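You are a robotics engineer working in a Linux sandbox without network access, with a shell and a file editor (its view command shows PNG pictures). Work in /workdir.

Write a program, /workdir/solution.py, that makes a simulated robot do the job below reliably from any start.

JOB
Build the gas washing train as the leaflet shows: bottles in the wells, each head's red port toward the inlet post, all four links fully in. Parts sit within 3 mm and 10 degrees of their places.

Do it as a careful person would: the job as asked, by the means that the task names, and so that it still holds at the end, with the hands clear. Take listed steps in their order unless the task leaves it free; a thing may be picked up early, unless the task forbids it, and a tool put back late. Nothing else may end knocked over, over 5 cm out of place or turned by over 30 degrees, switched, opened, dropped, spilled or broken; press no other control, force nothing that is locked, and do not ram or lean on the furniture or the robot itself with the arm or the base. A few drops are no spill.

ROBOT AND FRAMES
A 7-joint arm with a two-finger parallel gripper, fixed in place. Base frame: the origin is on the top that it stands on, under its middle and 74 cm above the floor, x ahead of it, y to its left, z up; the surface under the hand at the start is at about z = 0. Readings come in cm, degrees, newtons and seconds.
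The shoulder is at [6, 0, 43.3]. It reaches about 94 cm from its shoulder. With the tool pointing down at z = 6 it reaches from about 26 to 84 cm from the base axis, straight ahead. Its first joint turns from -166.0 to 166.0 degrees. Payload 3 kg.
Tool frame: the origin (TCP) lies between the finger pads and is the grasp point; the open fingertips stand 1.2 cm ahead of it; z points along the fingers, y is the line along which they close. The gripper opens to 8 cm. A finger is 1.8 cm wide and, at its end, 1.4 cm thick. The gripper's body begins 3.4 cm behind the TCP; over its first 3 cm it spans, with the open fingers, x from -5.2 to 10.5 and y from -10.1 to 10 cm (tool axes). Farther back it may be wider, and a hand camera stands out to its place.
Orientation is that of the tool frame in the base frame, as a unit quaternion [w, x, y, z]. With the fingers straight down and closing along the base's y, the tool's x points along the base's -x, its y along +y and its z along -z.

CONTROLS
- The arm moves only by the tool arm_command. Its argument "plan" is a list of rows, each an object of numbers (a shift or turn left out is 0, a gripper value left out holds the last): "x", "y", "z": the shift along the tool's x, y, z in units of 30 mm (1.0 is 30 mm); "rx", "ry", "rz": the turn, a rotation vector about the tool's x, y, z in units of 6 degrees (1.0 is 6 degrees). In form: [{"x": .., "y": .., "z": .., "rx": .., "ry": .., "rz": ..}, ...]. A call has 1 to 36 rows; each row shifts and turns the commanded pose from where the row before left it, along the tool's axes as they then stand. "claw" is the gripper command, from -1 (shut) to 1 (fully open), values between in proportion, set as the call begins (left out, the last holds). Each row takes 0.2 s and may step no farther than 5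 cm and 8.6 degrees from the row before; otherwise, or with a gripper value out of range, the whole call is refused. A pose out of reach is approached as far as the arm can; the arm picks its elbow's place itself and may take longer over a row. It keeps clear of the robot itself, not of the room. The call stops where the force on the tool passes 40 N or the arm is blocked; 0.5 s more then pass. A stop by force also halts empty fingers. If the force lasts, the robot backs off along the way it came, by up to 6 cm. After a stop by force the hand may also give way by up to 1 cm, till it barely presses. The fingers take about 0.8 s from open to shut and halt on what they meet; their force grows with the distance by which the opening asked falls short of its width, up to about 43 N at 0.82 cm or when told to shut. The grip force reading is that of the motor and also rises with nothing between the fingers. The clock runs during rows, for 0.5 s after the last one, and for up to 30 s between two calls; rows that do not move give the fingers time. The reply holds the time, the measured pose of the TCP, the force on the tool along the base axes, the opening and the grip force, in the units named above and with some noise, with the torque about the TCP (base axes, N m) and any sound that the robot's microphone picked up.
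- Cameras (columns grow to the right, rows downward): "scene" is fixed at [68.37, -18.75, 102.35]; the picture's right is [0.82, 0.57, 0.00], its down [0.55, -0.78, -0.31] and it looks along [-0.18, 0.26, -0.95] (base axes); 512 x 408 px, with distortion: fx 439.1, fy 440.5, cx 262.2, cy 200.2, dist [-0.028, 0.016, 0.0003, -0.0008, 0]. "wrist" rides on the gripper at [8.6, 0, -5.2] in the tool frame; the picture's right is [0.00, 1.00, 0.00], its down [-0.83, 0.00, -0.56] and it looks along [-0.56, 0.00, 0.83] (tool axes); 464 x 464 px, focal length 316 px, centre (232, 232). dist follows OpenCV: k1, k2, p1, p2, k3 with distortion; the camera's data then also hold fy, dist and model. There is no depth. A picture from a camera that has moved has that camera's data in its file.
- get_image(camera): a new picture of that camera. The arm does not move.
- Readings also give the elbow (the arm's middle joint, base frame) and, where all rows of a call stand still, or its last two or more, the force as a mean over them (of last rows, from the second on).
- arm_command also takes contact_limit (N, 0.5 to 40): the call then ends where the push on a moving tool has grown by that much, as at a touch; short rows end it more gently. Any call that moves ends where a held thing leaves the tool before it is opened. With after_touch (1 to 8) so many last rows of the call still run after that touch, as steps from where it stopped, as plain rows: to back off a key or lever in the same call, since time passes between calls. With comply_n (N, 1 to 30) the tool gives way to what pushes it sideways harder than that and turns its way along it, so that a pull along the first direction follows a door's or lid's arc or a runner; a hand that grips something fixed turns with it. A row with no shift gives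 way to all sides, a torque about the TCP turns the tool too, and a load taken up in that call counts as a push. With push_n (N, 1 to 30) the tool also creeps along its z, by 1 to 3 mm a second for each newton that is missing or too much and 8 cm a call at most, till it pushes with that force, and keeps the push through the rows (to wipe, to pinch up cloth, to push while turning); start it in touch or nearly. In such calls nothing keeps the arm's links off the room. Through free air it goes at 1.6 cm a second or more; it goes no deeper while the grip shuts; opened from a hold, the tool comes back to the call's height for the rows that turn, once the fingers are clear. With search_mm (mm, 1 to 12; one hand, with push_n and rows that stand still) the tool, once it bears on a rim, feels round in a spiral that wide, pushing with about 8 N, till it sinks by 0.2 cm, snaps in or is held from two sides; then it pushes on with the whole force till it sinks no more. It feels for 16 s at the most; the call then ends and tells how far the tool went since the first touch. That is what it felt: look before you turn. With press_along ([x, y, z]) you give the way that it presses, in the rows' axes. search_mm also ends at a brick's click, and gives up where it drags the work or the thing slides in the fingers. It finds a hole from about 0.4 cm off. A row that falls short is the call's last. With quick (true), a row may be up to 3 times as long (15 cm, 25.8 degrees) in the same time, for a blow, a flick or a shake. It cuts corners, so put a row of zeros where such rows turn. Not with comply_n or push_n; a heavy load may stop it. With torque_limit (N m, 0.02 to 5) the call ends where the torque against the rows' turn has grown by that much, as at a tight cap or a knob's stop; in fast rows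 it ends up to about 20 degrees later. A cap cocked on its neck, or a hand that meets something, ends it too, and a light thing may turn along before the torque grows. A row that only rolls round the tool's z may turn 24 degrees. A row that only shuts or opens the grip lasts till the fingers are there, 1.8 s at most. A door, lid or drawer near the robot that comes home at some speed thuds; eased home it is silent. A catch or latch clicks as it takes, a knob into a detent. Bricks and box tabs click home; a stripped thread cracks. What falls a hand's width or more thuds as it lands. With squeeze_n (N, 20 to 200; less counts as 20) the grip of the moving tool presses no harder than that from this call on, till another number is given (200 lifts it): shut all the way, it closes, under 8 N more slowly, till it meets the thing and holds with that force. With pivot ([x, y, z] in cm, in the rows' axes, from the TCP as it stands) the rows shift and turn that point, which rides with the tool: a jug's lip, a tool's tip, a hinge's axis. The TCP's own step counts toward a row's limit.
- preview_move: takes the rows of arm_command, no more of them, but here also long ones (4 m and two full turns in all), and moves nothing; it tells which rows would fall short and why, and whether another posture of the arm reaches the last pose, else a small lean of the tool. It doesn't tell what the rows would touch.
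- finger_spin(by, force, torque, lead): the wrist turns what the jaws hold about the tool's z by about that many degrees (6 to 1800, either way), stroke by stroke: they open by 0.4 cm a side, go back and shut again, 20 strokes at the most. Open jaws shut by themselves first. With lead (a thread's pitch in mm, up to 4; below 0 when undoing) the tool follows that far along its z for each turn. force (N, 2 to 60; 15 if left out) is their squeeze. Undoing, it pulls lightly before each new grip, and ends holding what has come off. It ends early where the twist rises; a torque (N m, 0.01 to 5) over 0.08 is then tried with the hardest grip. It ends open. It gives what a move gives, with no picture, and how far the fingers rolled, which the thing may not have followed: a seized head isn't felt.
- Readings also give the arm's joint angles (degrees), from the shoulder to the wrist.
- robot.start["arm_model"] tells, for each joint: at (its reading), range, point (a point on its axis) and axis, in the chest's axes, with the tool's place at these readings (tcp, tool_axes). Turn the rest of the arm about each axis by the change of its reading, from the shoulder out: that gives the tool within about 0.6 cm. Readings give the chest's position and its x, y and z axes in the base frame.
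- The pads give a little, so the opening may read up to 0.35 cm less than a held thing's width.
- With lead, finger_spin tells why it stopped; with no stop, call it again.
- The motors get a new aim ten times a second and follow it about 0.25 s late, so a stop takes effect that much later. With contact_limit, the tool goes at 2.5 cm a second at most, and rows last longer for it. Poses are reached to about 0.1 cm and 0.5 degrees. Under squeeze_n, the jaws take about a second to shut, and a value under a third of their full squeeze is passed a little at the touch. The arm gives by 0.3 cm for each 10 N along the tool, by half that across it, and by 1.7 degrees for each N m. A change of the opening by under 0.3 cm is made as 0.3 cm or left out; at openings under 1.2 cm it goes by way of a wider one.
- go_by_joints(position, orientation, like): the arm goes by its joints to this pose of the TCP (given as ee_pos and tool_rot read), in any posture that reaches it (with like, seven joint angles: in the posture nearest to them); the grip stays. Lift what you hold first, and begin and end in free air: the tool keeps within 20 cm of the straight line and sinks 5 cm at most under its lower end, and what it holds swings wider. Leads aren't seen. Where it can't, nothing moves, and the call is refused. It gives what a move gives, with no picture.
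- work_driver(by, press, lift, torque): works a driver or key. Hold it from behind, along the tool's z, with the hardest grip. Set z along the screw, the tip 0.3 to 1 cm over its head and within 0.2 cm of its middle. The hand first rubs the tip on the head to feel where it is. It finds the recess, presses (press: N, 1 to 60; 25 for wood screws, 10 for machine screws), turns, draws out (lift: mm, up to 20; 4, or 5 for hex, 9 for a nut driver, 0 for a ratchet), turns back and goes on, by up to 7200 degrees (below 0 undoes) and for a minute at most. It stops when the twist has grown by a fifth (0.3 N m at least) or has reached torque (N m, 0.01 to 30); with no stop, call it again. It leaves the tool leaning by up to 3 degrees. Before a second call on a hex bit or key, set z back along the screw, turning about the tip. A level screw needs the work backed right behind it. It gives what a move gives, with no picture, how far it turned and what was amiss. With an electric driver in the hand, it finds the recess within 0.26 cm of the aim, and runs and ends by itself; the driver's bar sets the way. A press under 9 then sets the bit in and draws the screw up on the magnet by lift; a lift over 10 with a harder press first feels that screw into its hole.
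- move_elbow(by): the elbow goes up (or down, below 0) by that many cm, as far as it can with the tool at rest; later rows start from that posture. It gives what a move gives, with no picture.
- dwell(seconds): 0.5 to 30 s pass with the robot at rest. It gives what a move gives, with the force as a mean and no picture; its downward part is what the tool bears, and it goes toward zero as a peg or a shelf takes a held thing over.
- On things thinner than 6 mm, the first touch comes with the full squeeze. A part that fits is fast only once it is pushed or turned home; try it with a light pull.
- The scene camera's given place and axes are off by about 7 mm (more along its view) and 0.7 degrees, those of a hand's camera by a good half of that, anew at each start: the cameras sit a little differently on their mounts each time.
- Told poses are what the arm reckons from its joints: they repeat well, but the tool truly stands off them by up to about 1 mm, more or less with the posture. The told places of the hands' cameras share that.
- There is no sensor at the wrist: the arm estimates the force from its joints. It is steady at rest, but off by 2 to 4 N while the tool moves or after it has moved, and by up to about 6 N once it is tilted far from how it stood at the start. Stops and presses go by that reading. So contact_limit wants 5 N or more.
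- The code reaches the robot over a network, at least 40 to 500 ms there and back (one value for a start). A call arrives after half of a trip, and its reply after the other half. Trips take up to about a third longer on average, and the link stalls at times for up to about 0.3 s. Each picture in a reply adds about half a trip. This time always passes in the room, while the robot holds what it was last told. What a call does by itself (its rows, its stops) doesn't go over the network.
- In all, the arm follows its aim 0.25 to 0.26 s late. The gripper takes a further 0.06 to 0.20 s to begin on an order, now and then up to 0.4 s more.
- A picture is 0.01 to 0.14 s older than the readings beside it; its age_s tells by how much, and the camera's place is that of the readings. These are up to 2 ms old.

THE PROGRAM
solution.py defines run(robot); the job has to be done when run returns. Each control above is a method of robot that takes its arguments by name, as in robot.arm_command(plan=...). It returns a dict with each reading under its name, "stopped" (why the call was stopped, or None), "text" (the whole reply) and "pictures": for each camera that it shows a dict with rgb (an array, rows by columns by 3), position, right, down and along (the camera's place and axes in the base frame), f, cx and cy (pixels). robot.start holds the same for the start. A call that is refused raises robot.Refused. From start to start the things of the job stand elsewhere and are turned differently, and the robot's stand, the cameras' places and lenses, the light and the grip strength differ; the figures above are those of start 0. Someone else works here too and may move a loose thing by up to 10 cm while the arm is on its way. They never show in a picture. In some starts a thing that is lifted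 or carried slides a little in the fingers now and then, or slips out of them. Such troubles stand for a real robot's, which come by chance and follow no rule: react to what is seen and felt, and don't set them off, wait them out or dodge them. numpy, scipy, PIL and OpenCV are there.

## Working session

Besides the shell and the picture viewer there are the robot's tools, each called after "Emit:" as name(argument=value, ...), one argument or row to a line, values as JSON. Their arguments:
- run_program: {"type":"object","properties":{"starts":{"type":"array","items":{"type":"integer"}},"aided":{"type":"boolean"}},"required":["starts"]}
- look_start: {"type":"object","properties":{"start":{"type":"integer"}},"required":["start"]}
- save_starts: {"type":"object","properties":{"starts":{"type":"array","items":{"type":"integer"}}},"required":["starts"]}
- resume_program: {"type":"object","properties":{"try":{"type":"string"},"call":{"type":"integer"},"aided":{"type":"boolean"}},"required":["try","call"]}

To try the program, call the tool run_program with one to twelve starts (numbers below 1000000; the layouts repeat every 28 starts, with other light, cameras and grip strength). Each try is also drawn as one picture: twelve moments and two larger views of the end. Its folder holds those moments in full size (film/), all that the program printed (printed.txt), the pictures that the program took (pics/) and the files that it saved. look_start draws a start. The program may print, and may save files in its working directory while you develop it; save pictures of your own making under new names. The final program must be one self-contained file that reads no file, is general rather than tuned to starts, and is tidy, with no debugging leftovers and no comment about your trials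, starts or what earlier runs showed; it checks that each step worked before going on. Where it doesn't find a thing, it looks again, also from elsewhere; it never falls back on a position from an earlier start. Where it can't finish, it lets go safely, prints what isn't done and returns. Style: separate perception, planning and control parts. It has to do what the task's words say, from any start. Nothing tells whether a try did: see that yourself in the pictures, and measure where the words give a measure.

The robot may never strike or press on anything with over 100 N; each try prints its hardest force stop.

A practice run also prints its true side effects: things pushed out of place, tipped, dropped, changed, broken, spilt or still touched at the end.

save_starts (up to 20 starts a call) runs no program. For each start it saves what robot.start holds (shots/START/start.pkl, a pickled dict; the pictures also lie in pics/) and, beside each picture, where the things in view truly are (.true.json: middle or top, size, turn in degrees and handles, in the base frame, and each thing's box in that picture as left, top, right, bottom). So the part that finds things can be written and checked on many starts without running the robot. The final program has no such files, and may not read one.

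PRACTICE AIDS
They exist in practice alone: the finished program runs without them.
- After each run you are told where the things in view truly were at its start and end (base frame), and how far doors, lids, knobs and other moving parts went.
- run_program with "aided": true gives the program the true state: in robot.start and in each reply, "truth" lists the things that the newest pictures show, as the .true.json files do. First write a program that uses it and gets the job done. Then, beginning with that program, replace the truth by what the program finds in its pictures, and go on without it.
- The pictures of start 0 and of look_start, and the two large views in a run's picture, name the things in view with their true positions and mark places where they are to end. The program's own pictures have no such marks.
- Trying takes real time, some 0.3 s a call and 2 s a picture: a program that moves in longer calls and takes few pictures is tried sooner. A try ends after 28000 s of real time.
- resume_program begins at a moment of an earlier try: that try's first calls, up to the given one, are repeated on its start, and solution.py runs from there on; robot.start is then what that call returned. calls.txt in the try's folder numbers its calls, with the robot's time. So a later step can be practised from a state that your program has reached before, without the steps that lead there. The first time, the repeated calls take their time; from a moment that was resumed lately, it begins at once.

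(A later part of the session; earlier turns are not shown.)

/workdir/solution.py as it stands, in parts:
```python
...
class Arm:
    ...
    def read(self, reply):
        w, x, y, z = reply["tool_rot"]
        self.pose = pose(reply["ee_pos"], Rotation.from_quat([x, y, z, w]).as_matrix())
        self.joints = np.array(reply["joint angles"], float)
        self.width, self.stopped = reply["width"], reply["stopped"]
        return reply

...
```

Emit:
run_program(
  starts=[336,337,338,339,340,341,342,343,344,345,346,347],
)

```text
start 336: the program ran to its end; ended at 745 s after 372 calls; force stops 0; side effects: none; picture: runs/033_start336/film.png
truly, at the start (base frame, cm): gas washing bottle middle [36.7, 12.9, 5.3], turned 17.0 degrees; bottle head middle [83.0, 1.4, 6.9], turned 25.0 degrees; tube link middle [77.1, 6.3, 3.3], turned 107.0 degrees; gas washing bottle middle [44.9, 20.5, 5.3], turned -136.0 degrees; bottle head middle [83.0, 7.6, 6.9], turned -40.0 degrees; tube link middle [56.0, 1.2, 3.3], turned 0.0 degrees; gas washing bottle middle [29.1, -3.2, 5.3], turned 91.0 degrees; bottle head middle [83.0, 13.8, 6.9], turned 15.0 degrees; tube link middle [64.5, 4.7, 3.3], turned 85.0 degrees; gas washing bottle middle [32.8, 5.2, 5.3], turned 0.0 degrees; bottle head middle [83.0, 20.0, 6.9], turned -20.0 degrees; tube link middle [52.2, 25.7, 1.2], turned -145.0 degrees; bottle block middle [59.0, 13.7, 6.9], turned 0.0 degrees; gas train kit board middle [59.5, 10.7, 4.7], turned 0.0 degrees
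truly, at the end (base frame, cm): gas washing bottle middle [53.9, 13.7, 6.5], turned 2.0 degrees; bottle head middle [53.8, 13.6, 8.3], turned -1.0 degrees; tube link middle [67.9, 13.7, 13.9], turned -1.0 degrees; gas washing bottle middle [59.5, 13.7, 6.5], turned -166.0 degrees; bottle head middle [65.1, 13.7, 8.3], turned 0.0 degrees; tube link middle [56.7, 13.7, 13.9], turned 3.0 degrees; gas washing bottle middle [70.8, 13.6, 6.5], turned -14.0 degrees; bottle head middle [70.7, 13.6, 8.3], turned 0.0 degrees; tube link middle [62.2, 13.7, 13.9], turned 179.0 degrees; gas washing bottle middle [65.1, 13.7, 6.5], turned -105.0 degrees; bottle head middle [59.5, 13.7, 8.3], turned -1.0 degrees; tube link middle [51.0, 13.7, 13.9], turned 180.0 degrees; bottle block middle [59.0, 13.7, 6.9], turned 0.0 degrees; gas train kit board middle [59.5, 10.7, 4.7], turned 0.0 degrees; gas train leaflet middle [63.9, 40.7, 13.3], turned 10.0 degrees
The gas washing train is built.

start 337: the program ran to its end; ended at 1127 s after 558 calls; force stops 0; side effects: none; picture: runs/033_start337/film.png
truly, at the start (base frame, cm): gas washing bottle middle [50.0, -1.9, 5.3], turned 98.0 degrees; bottle head middle [78.0, 1.4, 6.9], turned 25.0 degrees; tube link middle [32.6, 20.9, 3.3], turned 13.0 degrees; gas washing bottle middle [18.1, 20.0, 1.6], turned -89.0 degrees; bottle head middle [78.0, 7.6, 6.9], turned -40.0 degrees; tube link middle [54.6, 5.1, 3.3], turned -148.0 degrees; gas washing bottle middle [53.7, 29.3, 2.3], turned -3.0 degrees; bottle head middle [78.0, 13.8, 6.9], turned 15.0 degrees; tube link middle [46.1, 5.9, 3.3], turned 126.0 degrees; gas washing bottle middle [27.8, 5.2, 5.3], turned 0.0 degrees; bottle head middle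 [78.0, 20.0, 6.9], turned -20.0 degrees; tube link middle [87.3, 14.5, 0.9], turned -11.0 degrees; bottle block middle [54.0, 13.7, 6.9], turned 0.0 degrees; gas train kit board middle [54.5, 10.7, 4.7], turned 0.0 degrees
truly, at the end (base frame, cm): gas washing bottle middle [65.8, 13.7, 6.5], turned 83.0 degrees; bottle head middle [48.9, 13.6, 8.3], turned 1.0 degrees; tube link middle [63.0, 13.7, 13.9], turned -2.0 degrees; gas washing bottle middle [54.5, 13.7, 6.5], turned -31.0 degrees; bottle head middle [60.2, 13.7, 8.3], turned 2.0 degrees; tube link middle [51.8, 13.6, 13.9], turned 1.0 degrees; gas washing bottle middle [48.9, 13.6, 6.5], turned 46.0 degrees; bottle head middle [65.8, 13.7, 8.3], turned 2.0 degrees; tube link middle [57.5, 13.7, 13.9], turned 0.0 degrees; gas washing bottle middle [60.1, 13.7, 6.5], turned -150.0 degrees; bottle head middle [54.6, 13.7, 8.3], turned 2.0 degrees; tube link middle [46.0, 13.6, 13.9], turned 179.0 degrees; bottle block middle [54.0, 13.7, 6.9], turned 0.0 degrees; gas train kit board middle [54.5, 10.7, 4.7], turned 0.0 degrees; gas train leaflet middle [53.8, 42.9, 13.3], turned -3.0 degrees
the link is not in the fingers; looking again
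the bottle is not in the fingers; looking again
The gas washing train is built.

start 338: the program ran to its end; ended at 622 s after 397 calls; force stops 0; side effects: none; picture: runs/033_start338/film.png
truly, at the start (base frame, cm): gas washing bottle middle [35.1, -3.6, 5.3], turned -139.0 degrees; bottle head middle [78.0, -3.6, 6.9], turned 25.0 degrees; tube link middle [50.1, -6.5, 3.3], turned -180.0 degrees; gas washing bottle middle [26.2, -8.2, 5.3], turned 99.0 degrees; bottle head middle [78.0, 2.6, 6.9], turned -40.0 degrees; tube link middle [61.3, 1.4, 3.3], turned -172.0 degrees; gas washing bottle middle [28.2, 17.8, 5.3], turned -156.0 degrees; bottle head middle [78.0, 8.8, 6.9], turned 15.0 degrees; tube link middle [52.1, 0.5, 3.3], turned -146.0 degrees; gas washing bottle middle [27.8, 0.2, 5.3], turned 0.0 degrees; bottle head middle [78.0, 15.0, 6.9], turned -20.0 degrees; tube link middle [85.2, -4.8, 1.7], turned -9.0 degrees; bottle block middle [54.0, 8.7, 6.9], turned 0.0 degrees; gas train kit board middle [54.5, 5.7, 4.7], turned 0.0 degrees
truly, at the end (base frame, cm): gas washing bottle middle [65.8, 8.7, 6.5], turned -109.0 degrees; bottle head middle [48.9, 8.7, 8.3], turned 0.0 degrees; tube link middle [51.7, 8.7, 13.9], turned -179.0 degrees; gas washing bottle middle [48.9, 8.7, 6.5], turned 9.0 degrees; bottle head middle [60.2, 8.7, 8.3], turned -1.0 degrees; tube link middle [62.9, 8.7, 13.9], turned -180.0 degrees; gas washing bottle middle [60.2, 8.7, 6.5], turned 39.0 degrees; bottle head middle [65.8, 8.7, 8.3], turned 0.0 degrees; tube link middle [57.3, 8.7, 13.9], turned -179.0 degrees; gas washing bottle middle [54.6, 8.7, 6.5], turned -75.0 degrees; bottle head middle [54.6, 8.7, 8.3],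 turned 0.0 degrees; tube link middle [46.0, 8.7, 13.9], turned -180.0 degrees; bottle block middle [54.0, 8.7, 6.9], turned 0.0 degrees; gas train kit board middle [54.5, 5.7, 4.7], turned 0.0 degrees; gas train leaflet middle [45.5, 37.1, 13.3], turned -10.0 degrees
The gas washing train is built.

start 339: the program ran to its end; ended at 572 s after 383 calls; force stops 0; side effects: none; picture: runs/033_start339/film.png
truly, at the start (base frame, cm): gas washing bottle middle [40.6, -8.9, 5.3], turned -144.0 degrees; bottle head middle [59.7, -57.7, 6.9], turned -20.0 degrees; tube link middle [33.5, -27.3, 3.3], turned -135.0 degrees; gas washing bottle middle [32.8, -17.3, 5.3], turned -140.0 degrees; bottle head middle [64.1, -53.3, 6.9], turned -85.0 degrees; tube link middle [40.4, -38.7, 3.3], turned -45.0 degrees; gas washing bottle middle [21.4, -23.4, 5.3], turned 23.0 degrees; bottle head middle [68.4, -48.9, 6.9], turned -30.0 degrees; tube link middle [52.7, -44.5, 3.3], turned 6.0 degrees; gas washing bottle middle [26.9, -19.5, 5.3], turned -45.0 degrees; bottle head middle [72.8, -44.5, 6.9], turned -65.0 degrees; tube link middle [59.5, -27.3, 3.3], turned 58.0 degrees; bottle block middle [51.4, -32.0, 6.9], turned -45.0 degrees; gas train kit board middle [49.6, -34.5, 4.7], turned -45.0 degrees
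truly, at the end (base frame, cm): gas washing bottle middle [55.7, -36.4, 6.5], turned -158.0 degrees; bottle head middle [47.8, -28.5, 8.3], turned -44.0 degrees; tube link middle [45.8, -26.5, 13.9], turned -46.0 degrees; gas washing bottle middle [47.8, -28.5, 6.5], turned -139.0 degrees; bottle head middle [55.7, -36.4, 8.3], turned -44.0 degrees; tube link middle [49.8, -30.5, 13.9], turned -44.0 degrees; gas washing bottle middle [59.7, -40.3, 6.5], turned -52.0 degrees; bottle head middle [59.8, -40.3, 8.3], turned -46.0 degrees; tube link middle [57.8, -38.4, 13.9], turned -43.0 degrees; gas washing bottle middle [51.8, -32.4, 6.5], turned -135.0 degrees; bottle head middle [51.8, -32.4, 8.3], turned -45.0 degrees; tube link middle [53.7, -34.4, 13.9], turned 133.0 degrees; bottle block middle [51.4, -32.0, 6.9], turned -45.0 degrees; gas train kit board middle [49.6, -34.5, 4.7], turned -45.0 degrees; gas train leaflet middle [75.2, -14.7, 13.3], turned -62.0 degrees
the link is not in the fingers; looking again
The gas washing train is built.

start 340: the program ran to its end; ended at 586 s after 356 calls; force stops 0; side effects: none; picture: runs/033_start340/film.png
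truly, at the start (base frame, cm): gas washing bottle middle [35.2, 12.5, 5.3], turned 107.0 degrees; bottle head middle [83.0, -3.6, 6.9], turned 25.0 degrees; tube link middle [43.3, -5.4, 3.3], turned -135.0 degrees; gas washing bottle middle [40.7, 19.6, 5.3], turned -70.0 degrees; bottle head middle [83.0, 2.6, 6.9], turned -40.0 degrees; tube link middle [59.4, 1.4, 3.3], turned -154.0 degrees; gas washing bottle middle [41.0, 12.9, 5.3], turned 107.0 degrees; bottle head middle [83.0, 8.8, 6.9], turned 15.0 degrees; tube link middle [66.9, -0.3, 3.3], turned -126.0 degrees; bottle head middle [83.0, 15.0, 6.9], turned -20.0 degrees; tube link middle [67.8, 19.2, 3.3], turned -157.0 degrees; bottle block middle [59.0, 8.7, 6.9], turned 0.0 degrees; gas train kit board middle [59.5, 5.7, 4.7], turned 0.0 degrees
truly, at the end (base frame, cm): gas washing bottle middle [59.6, 8.7, 6.5], turned 76.0 degrees; bottle head middle [53.9, 8.7, 8.3], turned 1.0 degrees; tube link middle [51.1, 8.7, 13.9], turned 180.0 degrees; gas washing bottle middle [53.9, 8.7, 6.5], turned -81.0 degrees; bottle head middle [65.1, 8.6, 8.3], turned 0.0 degrees; tube link middle [68.0, 8.7, 13.9], turned 2.0 degrees; gas washing bottle middle [65.1, 8.7, 6.5], turned 48.0 degrees; bottle head middle [70.7, 8.7, 8.3], turned 1.0 degrees; tube link middle [62.4, 8.7, 13.9], turned -1.0 degrees; gas washing bottle middle [70.7, 8.7, 6.5], turned -90.0 degrees; bottle head middle [59.6, 8.7, 8.3], turned 0.0 degrees; tube link middle [56.8, 8.7, 13.9], turned 0.0 degrees; bottle block middle [59.0, 8.7, 6.9], turned 0.0 degrees; gas train kit board middle [59.5, 5.7, 4.7], turned 0.0 degrees; gas train leaflet middle [61.9, 38.3, 13.3], turned -4.0 degrees
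the bottle is not in the fingers; looking again
the bottle is not in the fingers; looking again
The gas washing train is built.

start 341: the program ran to its end; ended at 829 s after 409 calls; force stops 0; side effects: none; picture: runs/033_start341/film.png
truly, at the start (base frame, cm): gas washing bottle middle [44.6, 21.5, 5.3], turned 147.0 degrees; bottle head middle [83.0, 1.4, 6.9], turned 25.0 degrees; tube link middle [58.0, -3.6, 3.3], turned -172.0 degrees; bottle head middle [83.0, 7.6, 6.9], turned -40.0 degrees; tube link middle [58.1, 4.4, 3.3], turned -118.0 degrees; gas washing bottle middle [39.4, 9.6, 5.3], turned 64.0 degrees; bottle head middle [83.0, 13.8, 6.9], turned 15.0 degrees; tube link middle [50.3, 5.8, 3.3], turned 9.0 degrees; gas washing bottle middle [32.8, 5.2, 5.3], turned 0.0 degrees; bottle head middle [83.0, 20.0, 6.9], turned -20.0 degrees; tube link middle [63.9, 23.6, 1.7], turned 43.0 degrees; bottle block middle [59.0, 13.7, 6.9], turned 0.0 degrees; gas train kit board middle [59.5, 10.7, 4.7], turned 0.0 degrees
truly, at the end (base frame, cm): gas washing bottle middle [53.9, 13.7, 6.5], turned 87.0 degrees; bottle head middle [54.0, 13.7, 8.3], turned 1.0 degrees; tube link middle [62.4, 13.7, 13.9], turned 180.0 degrees; gas washing bottle middle [65.1, 13.7, 6.5], turned 30.0 degrees; bottle head middle [65.2, 13.7, 8.3], turned -1.0 degrees; tube link middle [67.9, 13.6, 13.9], turned 180.0 degrees; gas washing bottle middle [59.5, 13.7, 6.5], turned 33.0 degrees; bottle head middle [70.7, 13.6, 8.3], turned 1.0 degrees; tube link middle [56.7, 13.7, 13.9], turned 180.0 degrees; gas washing bottle middle [70.8, 13.7, 6.5], turned -105.0 degrees; bottle head middle [59.6, 13.7, 8.3], turned 1.0 degrees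; tube link middle [51.1, 13.7, 13.9], turned -180.0 degrees; bottle block middle [59.0, 13.7, 6.9], turned 0.0 degrees; gas train kit board middle [59.5, 10.7, 4.7], turned 0.0 degrees; gas train leaflet middle [61.4, 42.5, 13.3], turned -13.0 degrees
The gas washing train is built.

start 342: the program ran to its end; ended at 543 s after 388 calls; force stops 0; side effects: none; picture: runs/033_start342/film.png
truly, at the start (base frame, cm): gas washing bottle middle [45.1, 25.7, 1.6], turned -178.0 degrees; bottle head middle [83.0, -3.6, 6.9], turned 25.0 degrees; tube link middle [39.8, 1.0, 3.3], turned 152.0 degrees; gas washing bottle middle [32.9, 15.5, 5.3], turned -154.0 degrees; bottle head middle [83.0, 2.6, 6.9], turned -40.0 degrees; tube link middle [52.2, -0.5, 3.3], turned 3.0 degrees; gas washing bottle middle [60.6, 17.1, 5.3], turned 94.0 degrees; bottle head middle [83.0, 8.8, 6.9], turned 15.0 degrees; tube link middle [61.5, 1.9, 3.3], turned -152.0 degrees; gas washing bottle middle [32.8, 0.2, 5.3], turned 0.0 degrees; bottle head middle [83.0, 15.0, 6.9], turned -20.0 degrees; tube link middle [45.0, 1.3, 3.3], turned -114.0 degrees
truly, at the end (base frame, cm): gas washing bottle middle [65.1, 8.7, 6.5], turned -36.0 degrees; bottle head middle [54.0, 8.7, 8.3], turned 1.0 degrees; tube link middle [62.4, 8.7, 13.9], turned 0.0 degrees; gas washing bottle middle [53.9, 8.7, 6.5], turned 150.0 degrees; bottle head middle [65.2, 8.7, 8.3], turned 0.0 degrees; tube link middle [51.2, 8.7, 13.9], turned 1.0 degrees; gas washing bottle middle [70.7, 8.7, 6.5], turned 34.0 degrees; bottle head middle [70.7, 8.8, 8.3], turned 1.0 degrees; tube link middle [56.7, 8.7, 13.9], turned 179.0 degrees; gas washing bottle middle [59.6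, 8.7, 6.5], turned -105.0 degrees; bottle head middle [59.5, 8.7, 8.3], turned 0.0 degrees; tube link middle [68.0, 8.8, 13.9], turned 0.0 degrees; bottle block middle [59.0, 8.7, 6.9], turned 0.0 degrees; gas train kit board middle [59.5, 5.7, 4.7], turned 0.0 degrees; gas train leaflet middle [71.0, 34.1, 13.3], turned -3.0 degrees
the bottle is not in the fingers; looking again
The gas washing train is built.

start 343: the program ran to its end; ended at 691 s after 418 calls; force stops 0; side effects: none; picture: runs/033_start343/film.png
truly, at the start (base frame, cm): gas washing bottle middle [40.9, -6.9, 5.3], turned 149.0 degrees; bottle head middle [59.7, -57.7, 6.9], turned -20.0 degrees; tube link middle [35.2, -9.9, 3.3], turned -70.0 degrees; gas washing bottle middle [26.2, -28.1, 5.3], turned 159.0 degrees; bottle head middle [64.1, -53.3, 6.9], turned -85.0 degrees; tube link middle [43.1, -36.2, 3.3], turned -86.0 degrees; gas washing bottle middle [15.5, -17.0, 1.6], turned 44.0 degrees; bottle head middle [68.4, -48.9, 6.9], turned -30.0 degrees; tube link middle [49.5, -47.8, 3.3], turned -152.0 degrees; gas washing bottle middle [26.9, -19.5, 5.3], turned -45.0 degrees; bottle head middle [72.8, -44.5, 6.9], turned -65.0 degrees; tube link middle [30.1, -37.6, 1.1], turned 144.0 degrees
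truly, at the end (base frame, cm): gas washing bottle middle [55.7, -36.4, 6.5], turned 164.0 degrees; bottle head middle [47.8, -28.4, 8.3], turned -44.0 degrees; tube link middle [57.8, -38.4, 13.9], turned -43.0 degrees; gas washing bottle middle [47.8, -28.4, 6.5], turned 24.0 degrees; bottle head middle [55.8, -36.4, 8.3], turned -45.0 degrees; tube link middle [53.8, -34.5, 13.9], turned -46.0 degrees; gas washing bottle middle [59.7, -40.3, 6.5], turned -180.0 degrees; bottle head middle [59.8, -40.3, 8.3], turned -45.0 degrees; tube link middle [49.8, -30.3, 13.9], turned 135.0 degrees; gas washing bottle middle [51.7, -32.4, 6.5], turned -75.0 degrees; bottle head middle [51.8, -32.4, 8.3], turned -45.0 degrees; tube link middle [45.9, -26.5, 13.9], turned -44.0 degrees; bottle block middle [51.4, -32.0, 6.9], turned -45.0 degrees; gas train kit board middle [49.6, -34.5, 4.7], turned -45.0 degrees; gas train leaflet middle [70.0, -11.1, 13.3], turned -48.0 degrees
the link is not in the fingers; looking again
The gas washing train is built.

start 344: the program ran to its end; ended at 698 s after 444 calls; force stops 0; side effects: none; picture: runs/033_start344/film.png
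truly, at the start (base frame, cm): gas washing bottle middle [24.3, 26.2, 5.3], turned 145.0 degrees; bottle head middle [64.8, 52.6, 6.9], turned 70.0 degrees; tube link middle [19.5, 33.3, 3.3], turned -72.0 degrees; gas washing bottle middle [31.9, 13.5, 5.3], turned 52.0 degrees; bottle head middle [60.4, 57.0, 6.9], turned 5.0 degrees; tube link middle [48.5, 43.7, 3.3], turned 151.0 degrees; gas washing bottle middle [37.3, 53.0, 5.3], turned 83.0 degrees; bottle head middle [56.0, 61.4, 6.9], turned 60.0 degrees; tube link middle [46.8, 37.3, 3.3], turned 39.0 degrees; gas washing bottle middle [26.6, 19.8, 5.3], turned 45.0 degrees; bottle head middle [51.6, 65.8, 6.9], turned 25.0 degrees; tube link middle [60.1, 39.7, 0.9], turned -180.0 degrees; gas train leaflet middle [14.9, 62.0, 13.3], turned 55.0 degrees; bottle block middle [39.1, 44.3, 6.9], turned 45.0 degrees; gas train kit board middle [41.6, 42.6, 4.7], turned 45.0 degrees
truly, at the end (base frame, cm): gas washing bottle middle [35.5, 40.7, 6.5], turned -170.0 degrees; bottle head middle [35.5, 40.8, 8.3], turned 45.0 degrees; tube link middle [45.4, 50.7, 13.9], turned -135.0 degrees; gas washing bottle middle [39.5, 44.7, 6.5], turned -15.0 degrees; bottle head middle [43.4, 48.7, 8.3], turned 46.0 degrees; tube link middle [41.5, 46.7, 13.9], turned -134.0 degrees; gas washing bottle middle [43.4, 48.7, 6.5], turned 67.0 degrees; bottle head middle [47.4, 52.7, 8.3], turned 47.0 degrees; tube link middle [37.6, 42.8, 13.9], turned 44.0 degrees; gas washing bottle middle [47.4, 52.6, 6.5], turned -44.0 degrees; bottle head middle [39.6, 44.7, 8.3], turned 45.0 degrees; tube link middle [33.6, 38.8, 13.9], turned 45.0 degrees; bottle block middle [39.1, 44.3, 6.9], turned 45.0 degrees; gas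 train kit board middle [41.6, 42.6, 4.7], turned 45.0 degrees; gas train leaflet middle [14.9, 62.0, 13.3], turned 55.0 degrees
the bottle is not in the fingers; looking again
the bottle is not in the fingers; looking again
the bottle is not in the fingers; looking again
The gas washing train is built.

start 345: the program ran to its end; ended at 723 s after 443 calls; force stops 0; side effects: none; picture: runs/033_start345/film.png
truly, at the start (base frame, cm): gas washing bottle middle [20.3, 49.3, 5.3], turned -16.0 degrees; bottle head middle [57.7, 59.7, 6.9], turned 70.0 degrees; tube link middle [41.0, 34.5, 1.2], turned 162.0 degrees; gas washing bottle middle [11.9, 38.5, 5.3], turned -76.0 degrees; bottle head middle [53.3, 64.1, 6.9], turned 5.0 degrees; tube link middle [35.1, 43.4, 3.3], turned 139.0 degrees; gas washing bottle middle [45.7, 41.6, 5.3], turned 113.0 degrees; bottle head middle [48.9, 68.5, 6.9], turned 60.0 degrees; tube link middle [46.1, 47.9, 3.3], turned -60.0 degrees; gas washing bottle middle [19.5, 26.9, 5.3], turned 45.0 degrees; bottle head middle [44.5, 72.9, 6.9], turned 25.0 degrees; tube link middle [27.2, 23.3, 1.7], turned 142.0 degrees; gas train leaflet middle [8.3, 67.8, 13.3], turned 37.0 degrees; bottle block middle [32.0, 51.4, 6.9], turned 45.0 degrees
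truly, at the end (base frame, cm): gas washing bottle middle [32.4, 51.8, 6.5], turned 0.0 degrees; bottle head middle [28.4, 47.8, 8.3], turned 47.0 degrees; tube link middle [26.5, 45.9, 13.9], turned 45.0 degrees; gas washing bottle middle [28.4, 47.8, 6.5], turned -46.0 degrees; bottle head middle [36.4, 55.8, 8.3], turned 46.0 degrees; tube link middle [38.3, 57.7, 13.9], turned -134.0 degrees; gas washing bottle middle [40.3, 59.7, 6.5], turned 128.0 degrees; bottle head middle [40.4, 59.8, 8.3], turned 47.0 degrees; tube link middle [34.4, 53.8, 13.9], turned -136.0 degrees; gas washing bottle middle [36.4, 55.8, 6.5], turned 75.0 degrees; bottle head middle [32.4, 51.8, 8.3], turned 45.0 degrees; tube link middle [30.4, 49.8, 13.9], turned 45.0 degrees; bottle block middle [32.0, 51.4, 6.9], turned 45.0 degrees; gas train kit board middle [34.5, 49.6, 4.7], turned 45.0 degrees; gas train leaflet middle [8.3, 67.8, 13.3], turned 37.0 degrees
the bottle is not in the fingers; looking again
the link is not in the fingers; looking again
The gas washing train is built.

start 346: the program ran to its end; ended at 1347 s after 551 calls; force stops 0; side effects: none; picture: runs/033_start346/film.png
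truly, at the start (base frame, cm): gas washing bottle middle [32.9, 17.0, 5.3], turned 114.0 degrees; bottle head middle [78.0, -3.6, 6.9], turned 25.0 degrees; tube link middle [51.4, 17.9, 3.3], turned 114.0 degrees; gas washing bottle middle [28.6, -6.2, 5.3], turned -70.0 degrees; bottle head middle [78.0, 2.6, 6.9], turned -40.0 degrees; tube link middle [54.9, 2.8, 3.3], turned -164.0 degrees; gas washing bottle middle [36.2, -3.9, 5.3], turned 56.0 degrees; bottle head middle [78.0, 8.8, 6.9], turned 15.0 degrees; tube link middle [61.2, 3.0, 3.3], turned -14.0 degrees; gas washing bottle middle [27.8, 0.2, 5.3], turned 0.0 degrees; bottle head middle [78.0, 15.0, 6.9], turned -20.0 degrees; tube link middle [60.0, -7.5, 1.7], turned -133.0 degrees; bottle block middle [54.0, 8.7, 6.9], turned 0.0 degrees; gas train kit board middle [54.5, 5.7, 4.7], turned 0.0 degrees
truly, at the end (base frame, cm): gas washing bottle middle [54.6, 8.7, 6.5], turned 69.0 degrees; bottle head middle [48.9, 8.7, 8.3], turned 0.0 degrees; tube link middle [62.9, 8.7, 13.9], turned 179.0 degrees; gas washing bottle middle [65.7, 8.7, 6.5], turned -146.0 degrees; bottle head middle [60.1, 8.8, 8.3], turned 1.0 degrees; tube link middle [46.2, 8.7, 13.9], turned -1.0 degrees; gas washing bottle middle [48.9, 8.7, 6.5], turned 71.0 degrees; bottle head middle [65.7, 8.7, 8.3], turned 0.0 degrees; tube link middle [57.3, 8.7, 13.9], turned 1.0 degrees; gas washing bottle middle [60.1, 8.7, 6.5], turned -105.0 degrees; bottle head middle [54.5, 8.7, 8.3], turned 1.0 degrees; tube link middle [51.7, 8.7, 13.9], turned 0.0 degrees; bottle block middle [54.0, 8.7, 6.9], turned 0.0 degrees; gas train kit board middle [54.5, 5.7, 4.7], turned 0.0 degrees; gas train leaflet middle [63.4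, 34.9, 13.3], turned -8.0 degrees
the link is not in the fingers; looking again
the link is not in the fingers; looking again
the link is not in the fingers; looking again
the link is not in the fingers; looking again
the link is not in the fingers; looking again
The gas washing train is built.

start 347: the program ran to its end; ended at 792 s after 481 calls; force stops 0; side effects: none; picture: runs/033_start347/film.png
truly, at the start (base frame, cm): gas washing bottle middle [21.6, 48.9, 2.4], turned 155.0 degrees; bottle head middle [64.8, 52.6, 6.9], turned 70.0 degrees; tube link middle [34.2, 20.0, 3.3], turned -30.0 degrees; gas washing bottle middle [37.0, 32.7, 5.3], turned 18.0 degrees; bottle head middle [60.4, 57.0, 6.9], turned 5.0 degrees; tube link middle [45.8, 33.3, 3.3], turned 45.0 degrees; gas washing bottle middle [28.6, 55.6, 3.0], turned 62.0 degrees; bottle head middle [56.0, 61.4, 6.9], turned 60.0 degrees; tube link middle [51.1, 46.4, 3.3], turned -36.0 degrees; gas washing bottle middle [26.6, 19.8, 5.3], turned 45.0 degrees; bottle head middle [51.6, 65.8, 6.9], turned 25.0 degrees; tube link middle [50.0, 30.2, 1.7], turned -130.0 degrees
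truly, at the end (base frame, cm): gas washing bottle middle [43.4, 48.7, 6.5], turned -151.0 degrees; bottle head middle [35.5, 40.7, 8.3], turned 46.0 degrees; tube link middle [37.4, 42.7, 13.9], turned -135.0 degrees; gas washing bottle middle [47.4, 52.6, 6.5], turned -12.0 degrees; bottle head middle [43.4, 48.7, 8.3], turned 45.0 degrees; tube link middle [41.5, 46.8, 13.9], turned 46.0 degrees; gas washing bottle middle [39.5, 44.7, 6.5], turned 138.0 degrees; bottle head middle [47.4, 52.6, 8.3], turned 45.0 degrees; tube link middle [45.5, 50.7, 13.9], turned 43.0 degrees; gas washing bottle middle [35.5, 40.7, 6.5], turned 16.0 degrees; bottle head middle [39.5, 44.8, 8.3], turned 45.0 degrees; tube link middle [33.5, 38.7, 13.9], turned -135.0 degrees; bottle block middle [39.1, 44.3, 6.9], turned 45.0 degrees; gas train kit board middle [41.6, 42.6, 4.7], turned 45.0 degrees; gas train leaflet middle [21.1, 65.9, 13.3], turned 39.0 degrees
the link is not in the fingers; looking again
The gas washing train is built.
```

```bash
cd /workdir; for b in 026 027 028 029 030 031 032 033; do echo -n "$b: "; for r in runs/${b}_start*; do echo -n "${r##*start}:$(grep -c -E 'not in the fingers|left the tool' $r/printed.txt) "; done; echo; done; head -5 runs/033_start344/calls.txt; ls runs/033_start344 runs/033_start344/pics | head -30; diff <(python3 - <<'E'
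print(open('runs/032_start281/solution.py').read().split('# ---- development logging')[0])
E
) solution.py
```

```text
026: 101:0 113:0 125:0 153:0 85:1 86:4 88:0 89:0 90:2 91:1 95:0 97:0 
027: 140:0 143:0 148:0 149:0 150:0 154:2 155:3 158:0 160:0 163:0 164:0 181:1 
028: 169:1 170:0 173:0 174:0 175:0 179:0 180:0 184:0 185:1 187:3 190:0 194:2 
029: 224:0 231:0 232:1 233:1 235:0 244:0 
030: 225:1 226:0 229:1 234:0 237:1 238:0 239:0 241:0 246:0 247:0 248:0 250:0 
031: 253:1 255:0 256:0 258:0 264:0 265:0 268:0 270:0 271:0 273:0 277:0 279:1 
032: 281:0 282:0 283:0 286:0 287:0 291:0 293:0 297:1 298:0 303:0 304:1 307:0 
033: 336:0 337:2 338:0 339:1 340:2 341:0 342:1 343:1 344:3 345:2 346:5 347:1 
1 0.1 s get_image
2 4.4 s go_by_joints
3 4.5 s get_image
4 5.9 s go_by_joints
5 6.1 s get_image
runs/033_start344:
calls.txt
film
film.png
pics
printed.txt
solution.py

runs/033_start344/pics:
000_scene.json
000_scene.png
000_wrist.json
000_wrist.png
001_scene.json
001_scene.png
003_wrist.json
003_wrist.png
006_wrist.json
006_wrist.png
008_wrist.json
008_wrist.png
011_wrist.json
011_wrist.png
014_wrist.json
014_wrist.png
018_wrist.json
018_wrist.png
020_wrist.json
020_wrist.png
023_wrist.json
2456a2457,2458
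>         if not self.grasp.exact:  # the fingertips may rest on the board, and must not scrape over it as they open
>             self.glide(lifted(self.arm.pose, 0.2))
2551,2553d2552
< 
< 
< 
```

View /workdir/runs/033_start346/film.png

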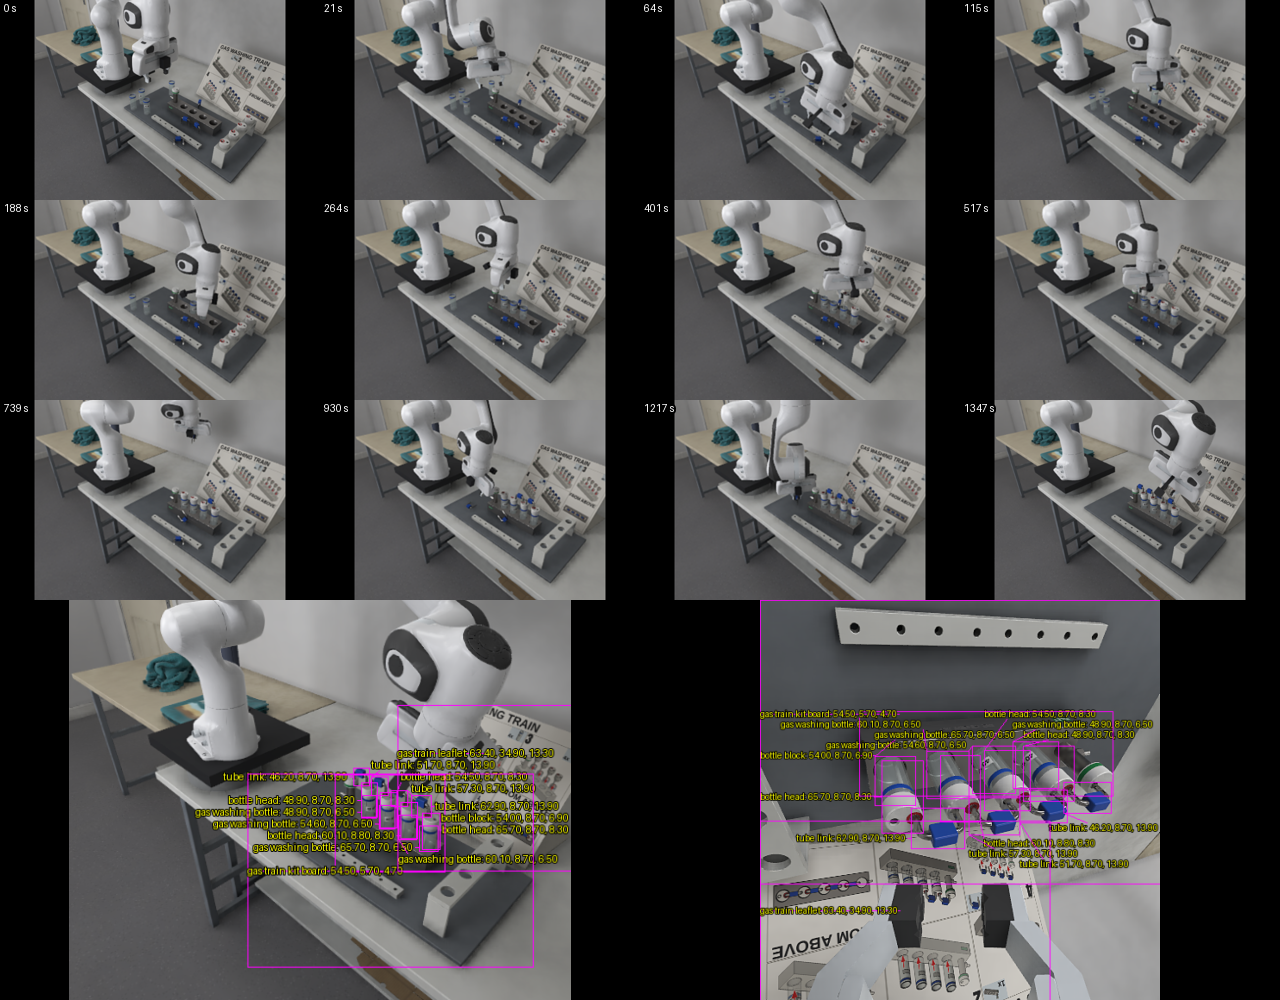

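```bash
cd /workdir && cat > t62.py <<'E'
import sys,json,glob,numpy as np
for r in sys.argv[1:]:
    L=[l.split() for l in open(f'runs/{r}/calls.txt')]
    out=[]
    for i,l in enumerate(L):
        c={'get_image':'I','go_by_joints':'j','arm_command':'a'}.get(l[3],'?')
        out.append(c)
    s=''.join(out); print(r,len(s)); 
    for k in range(0,len(s),120): print('%4d'%(k+1),s[k:k+120])
E
python3 t62.py 033_start340 033_start344; cat runs/033_start340/pics/003_wrist.json | head -c 600
```

```text
033_start340 355
   1 IjIjIjIjIjjIjjIjIjIjIjIjIjIjIajIaIaaaajjIaIaaaaIajIaIaaaajjjIaaIaaaaIajIaIaaaaajIjIjIajIaIaaaaajIjIjIajIaIaaaajjjIaaIaaa
 121 aIajjIaIaaaajjjjjjIaaIaaaaIajIaIaaaajjIaaIaaaaIajIaIaaaajIaaaIaaaaIajIaIaaaajjjIaaaIaaaaIajIaIaaaajjjIaaaIaaaaIajIaIaaaa
 241 jjjIaaaIaaaaaIaaaIaaaaIajIaIaaaajjIaaIaaaaIajjIaIaaaajjjIaaIaaaaIajjIaIaaaajjjjjjIaaIaaaaIajIaIaaaajIaaIaaaaIjIjIjI
033_start344 442
   1 IjIjIjIjIjjIjjIjIjIjIjIjIjIjIjIjjIjjIjIjIjIajIaIaaaajjIaIaaaaIajIaIaaaajjjIaaIaaaaIajIaIaaaajIaaIaaaaIajjIaIaaaaajjIjIjI
 121 ajjIaIaaaajjjjjjIaaIaaaaIajjIaIaaaaajjIjIjIjIjIjIajjIaIaaaaajjIjIjIajjIaIaaaajjjjjjjIaaIaaaaIajIaIaaaajjIaaaIaaaaIajIaIa
 241 aaajjjIaaaIaaaaIajIaIaaaajjjIaaaIaaaaIajIaIaaaajjjIaaaIaaaaIajIaIaaaajjjIaaIaaaaIajjjIaIaaaajjIaaIaaaaIajjjIaIaaaajjIaaI
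 361 aaaaIajjIaIaaaaaaaaaaIaIaaaaajIjIjIajjjIaIaaaaaaIaIaaaaIajIaIaaaajjIaaIaaaaIjIjIjI
{"position": [39.58, 2.45, 42.99], "right": [-0.8767, 0.4451, 0.1828], "down": [0.4447, 0.8945, -0.0451], "along": [-0.1835, 0.0416, -0.9821], "f": 316.0, "cx": 232.0, "cy": 232.0, "age_s": 0.024}
```

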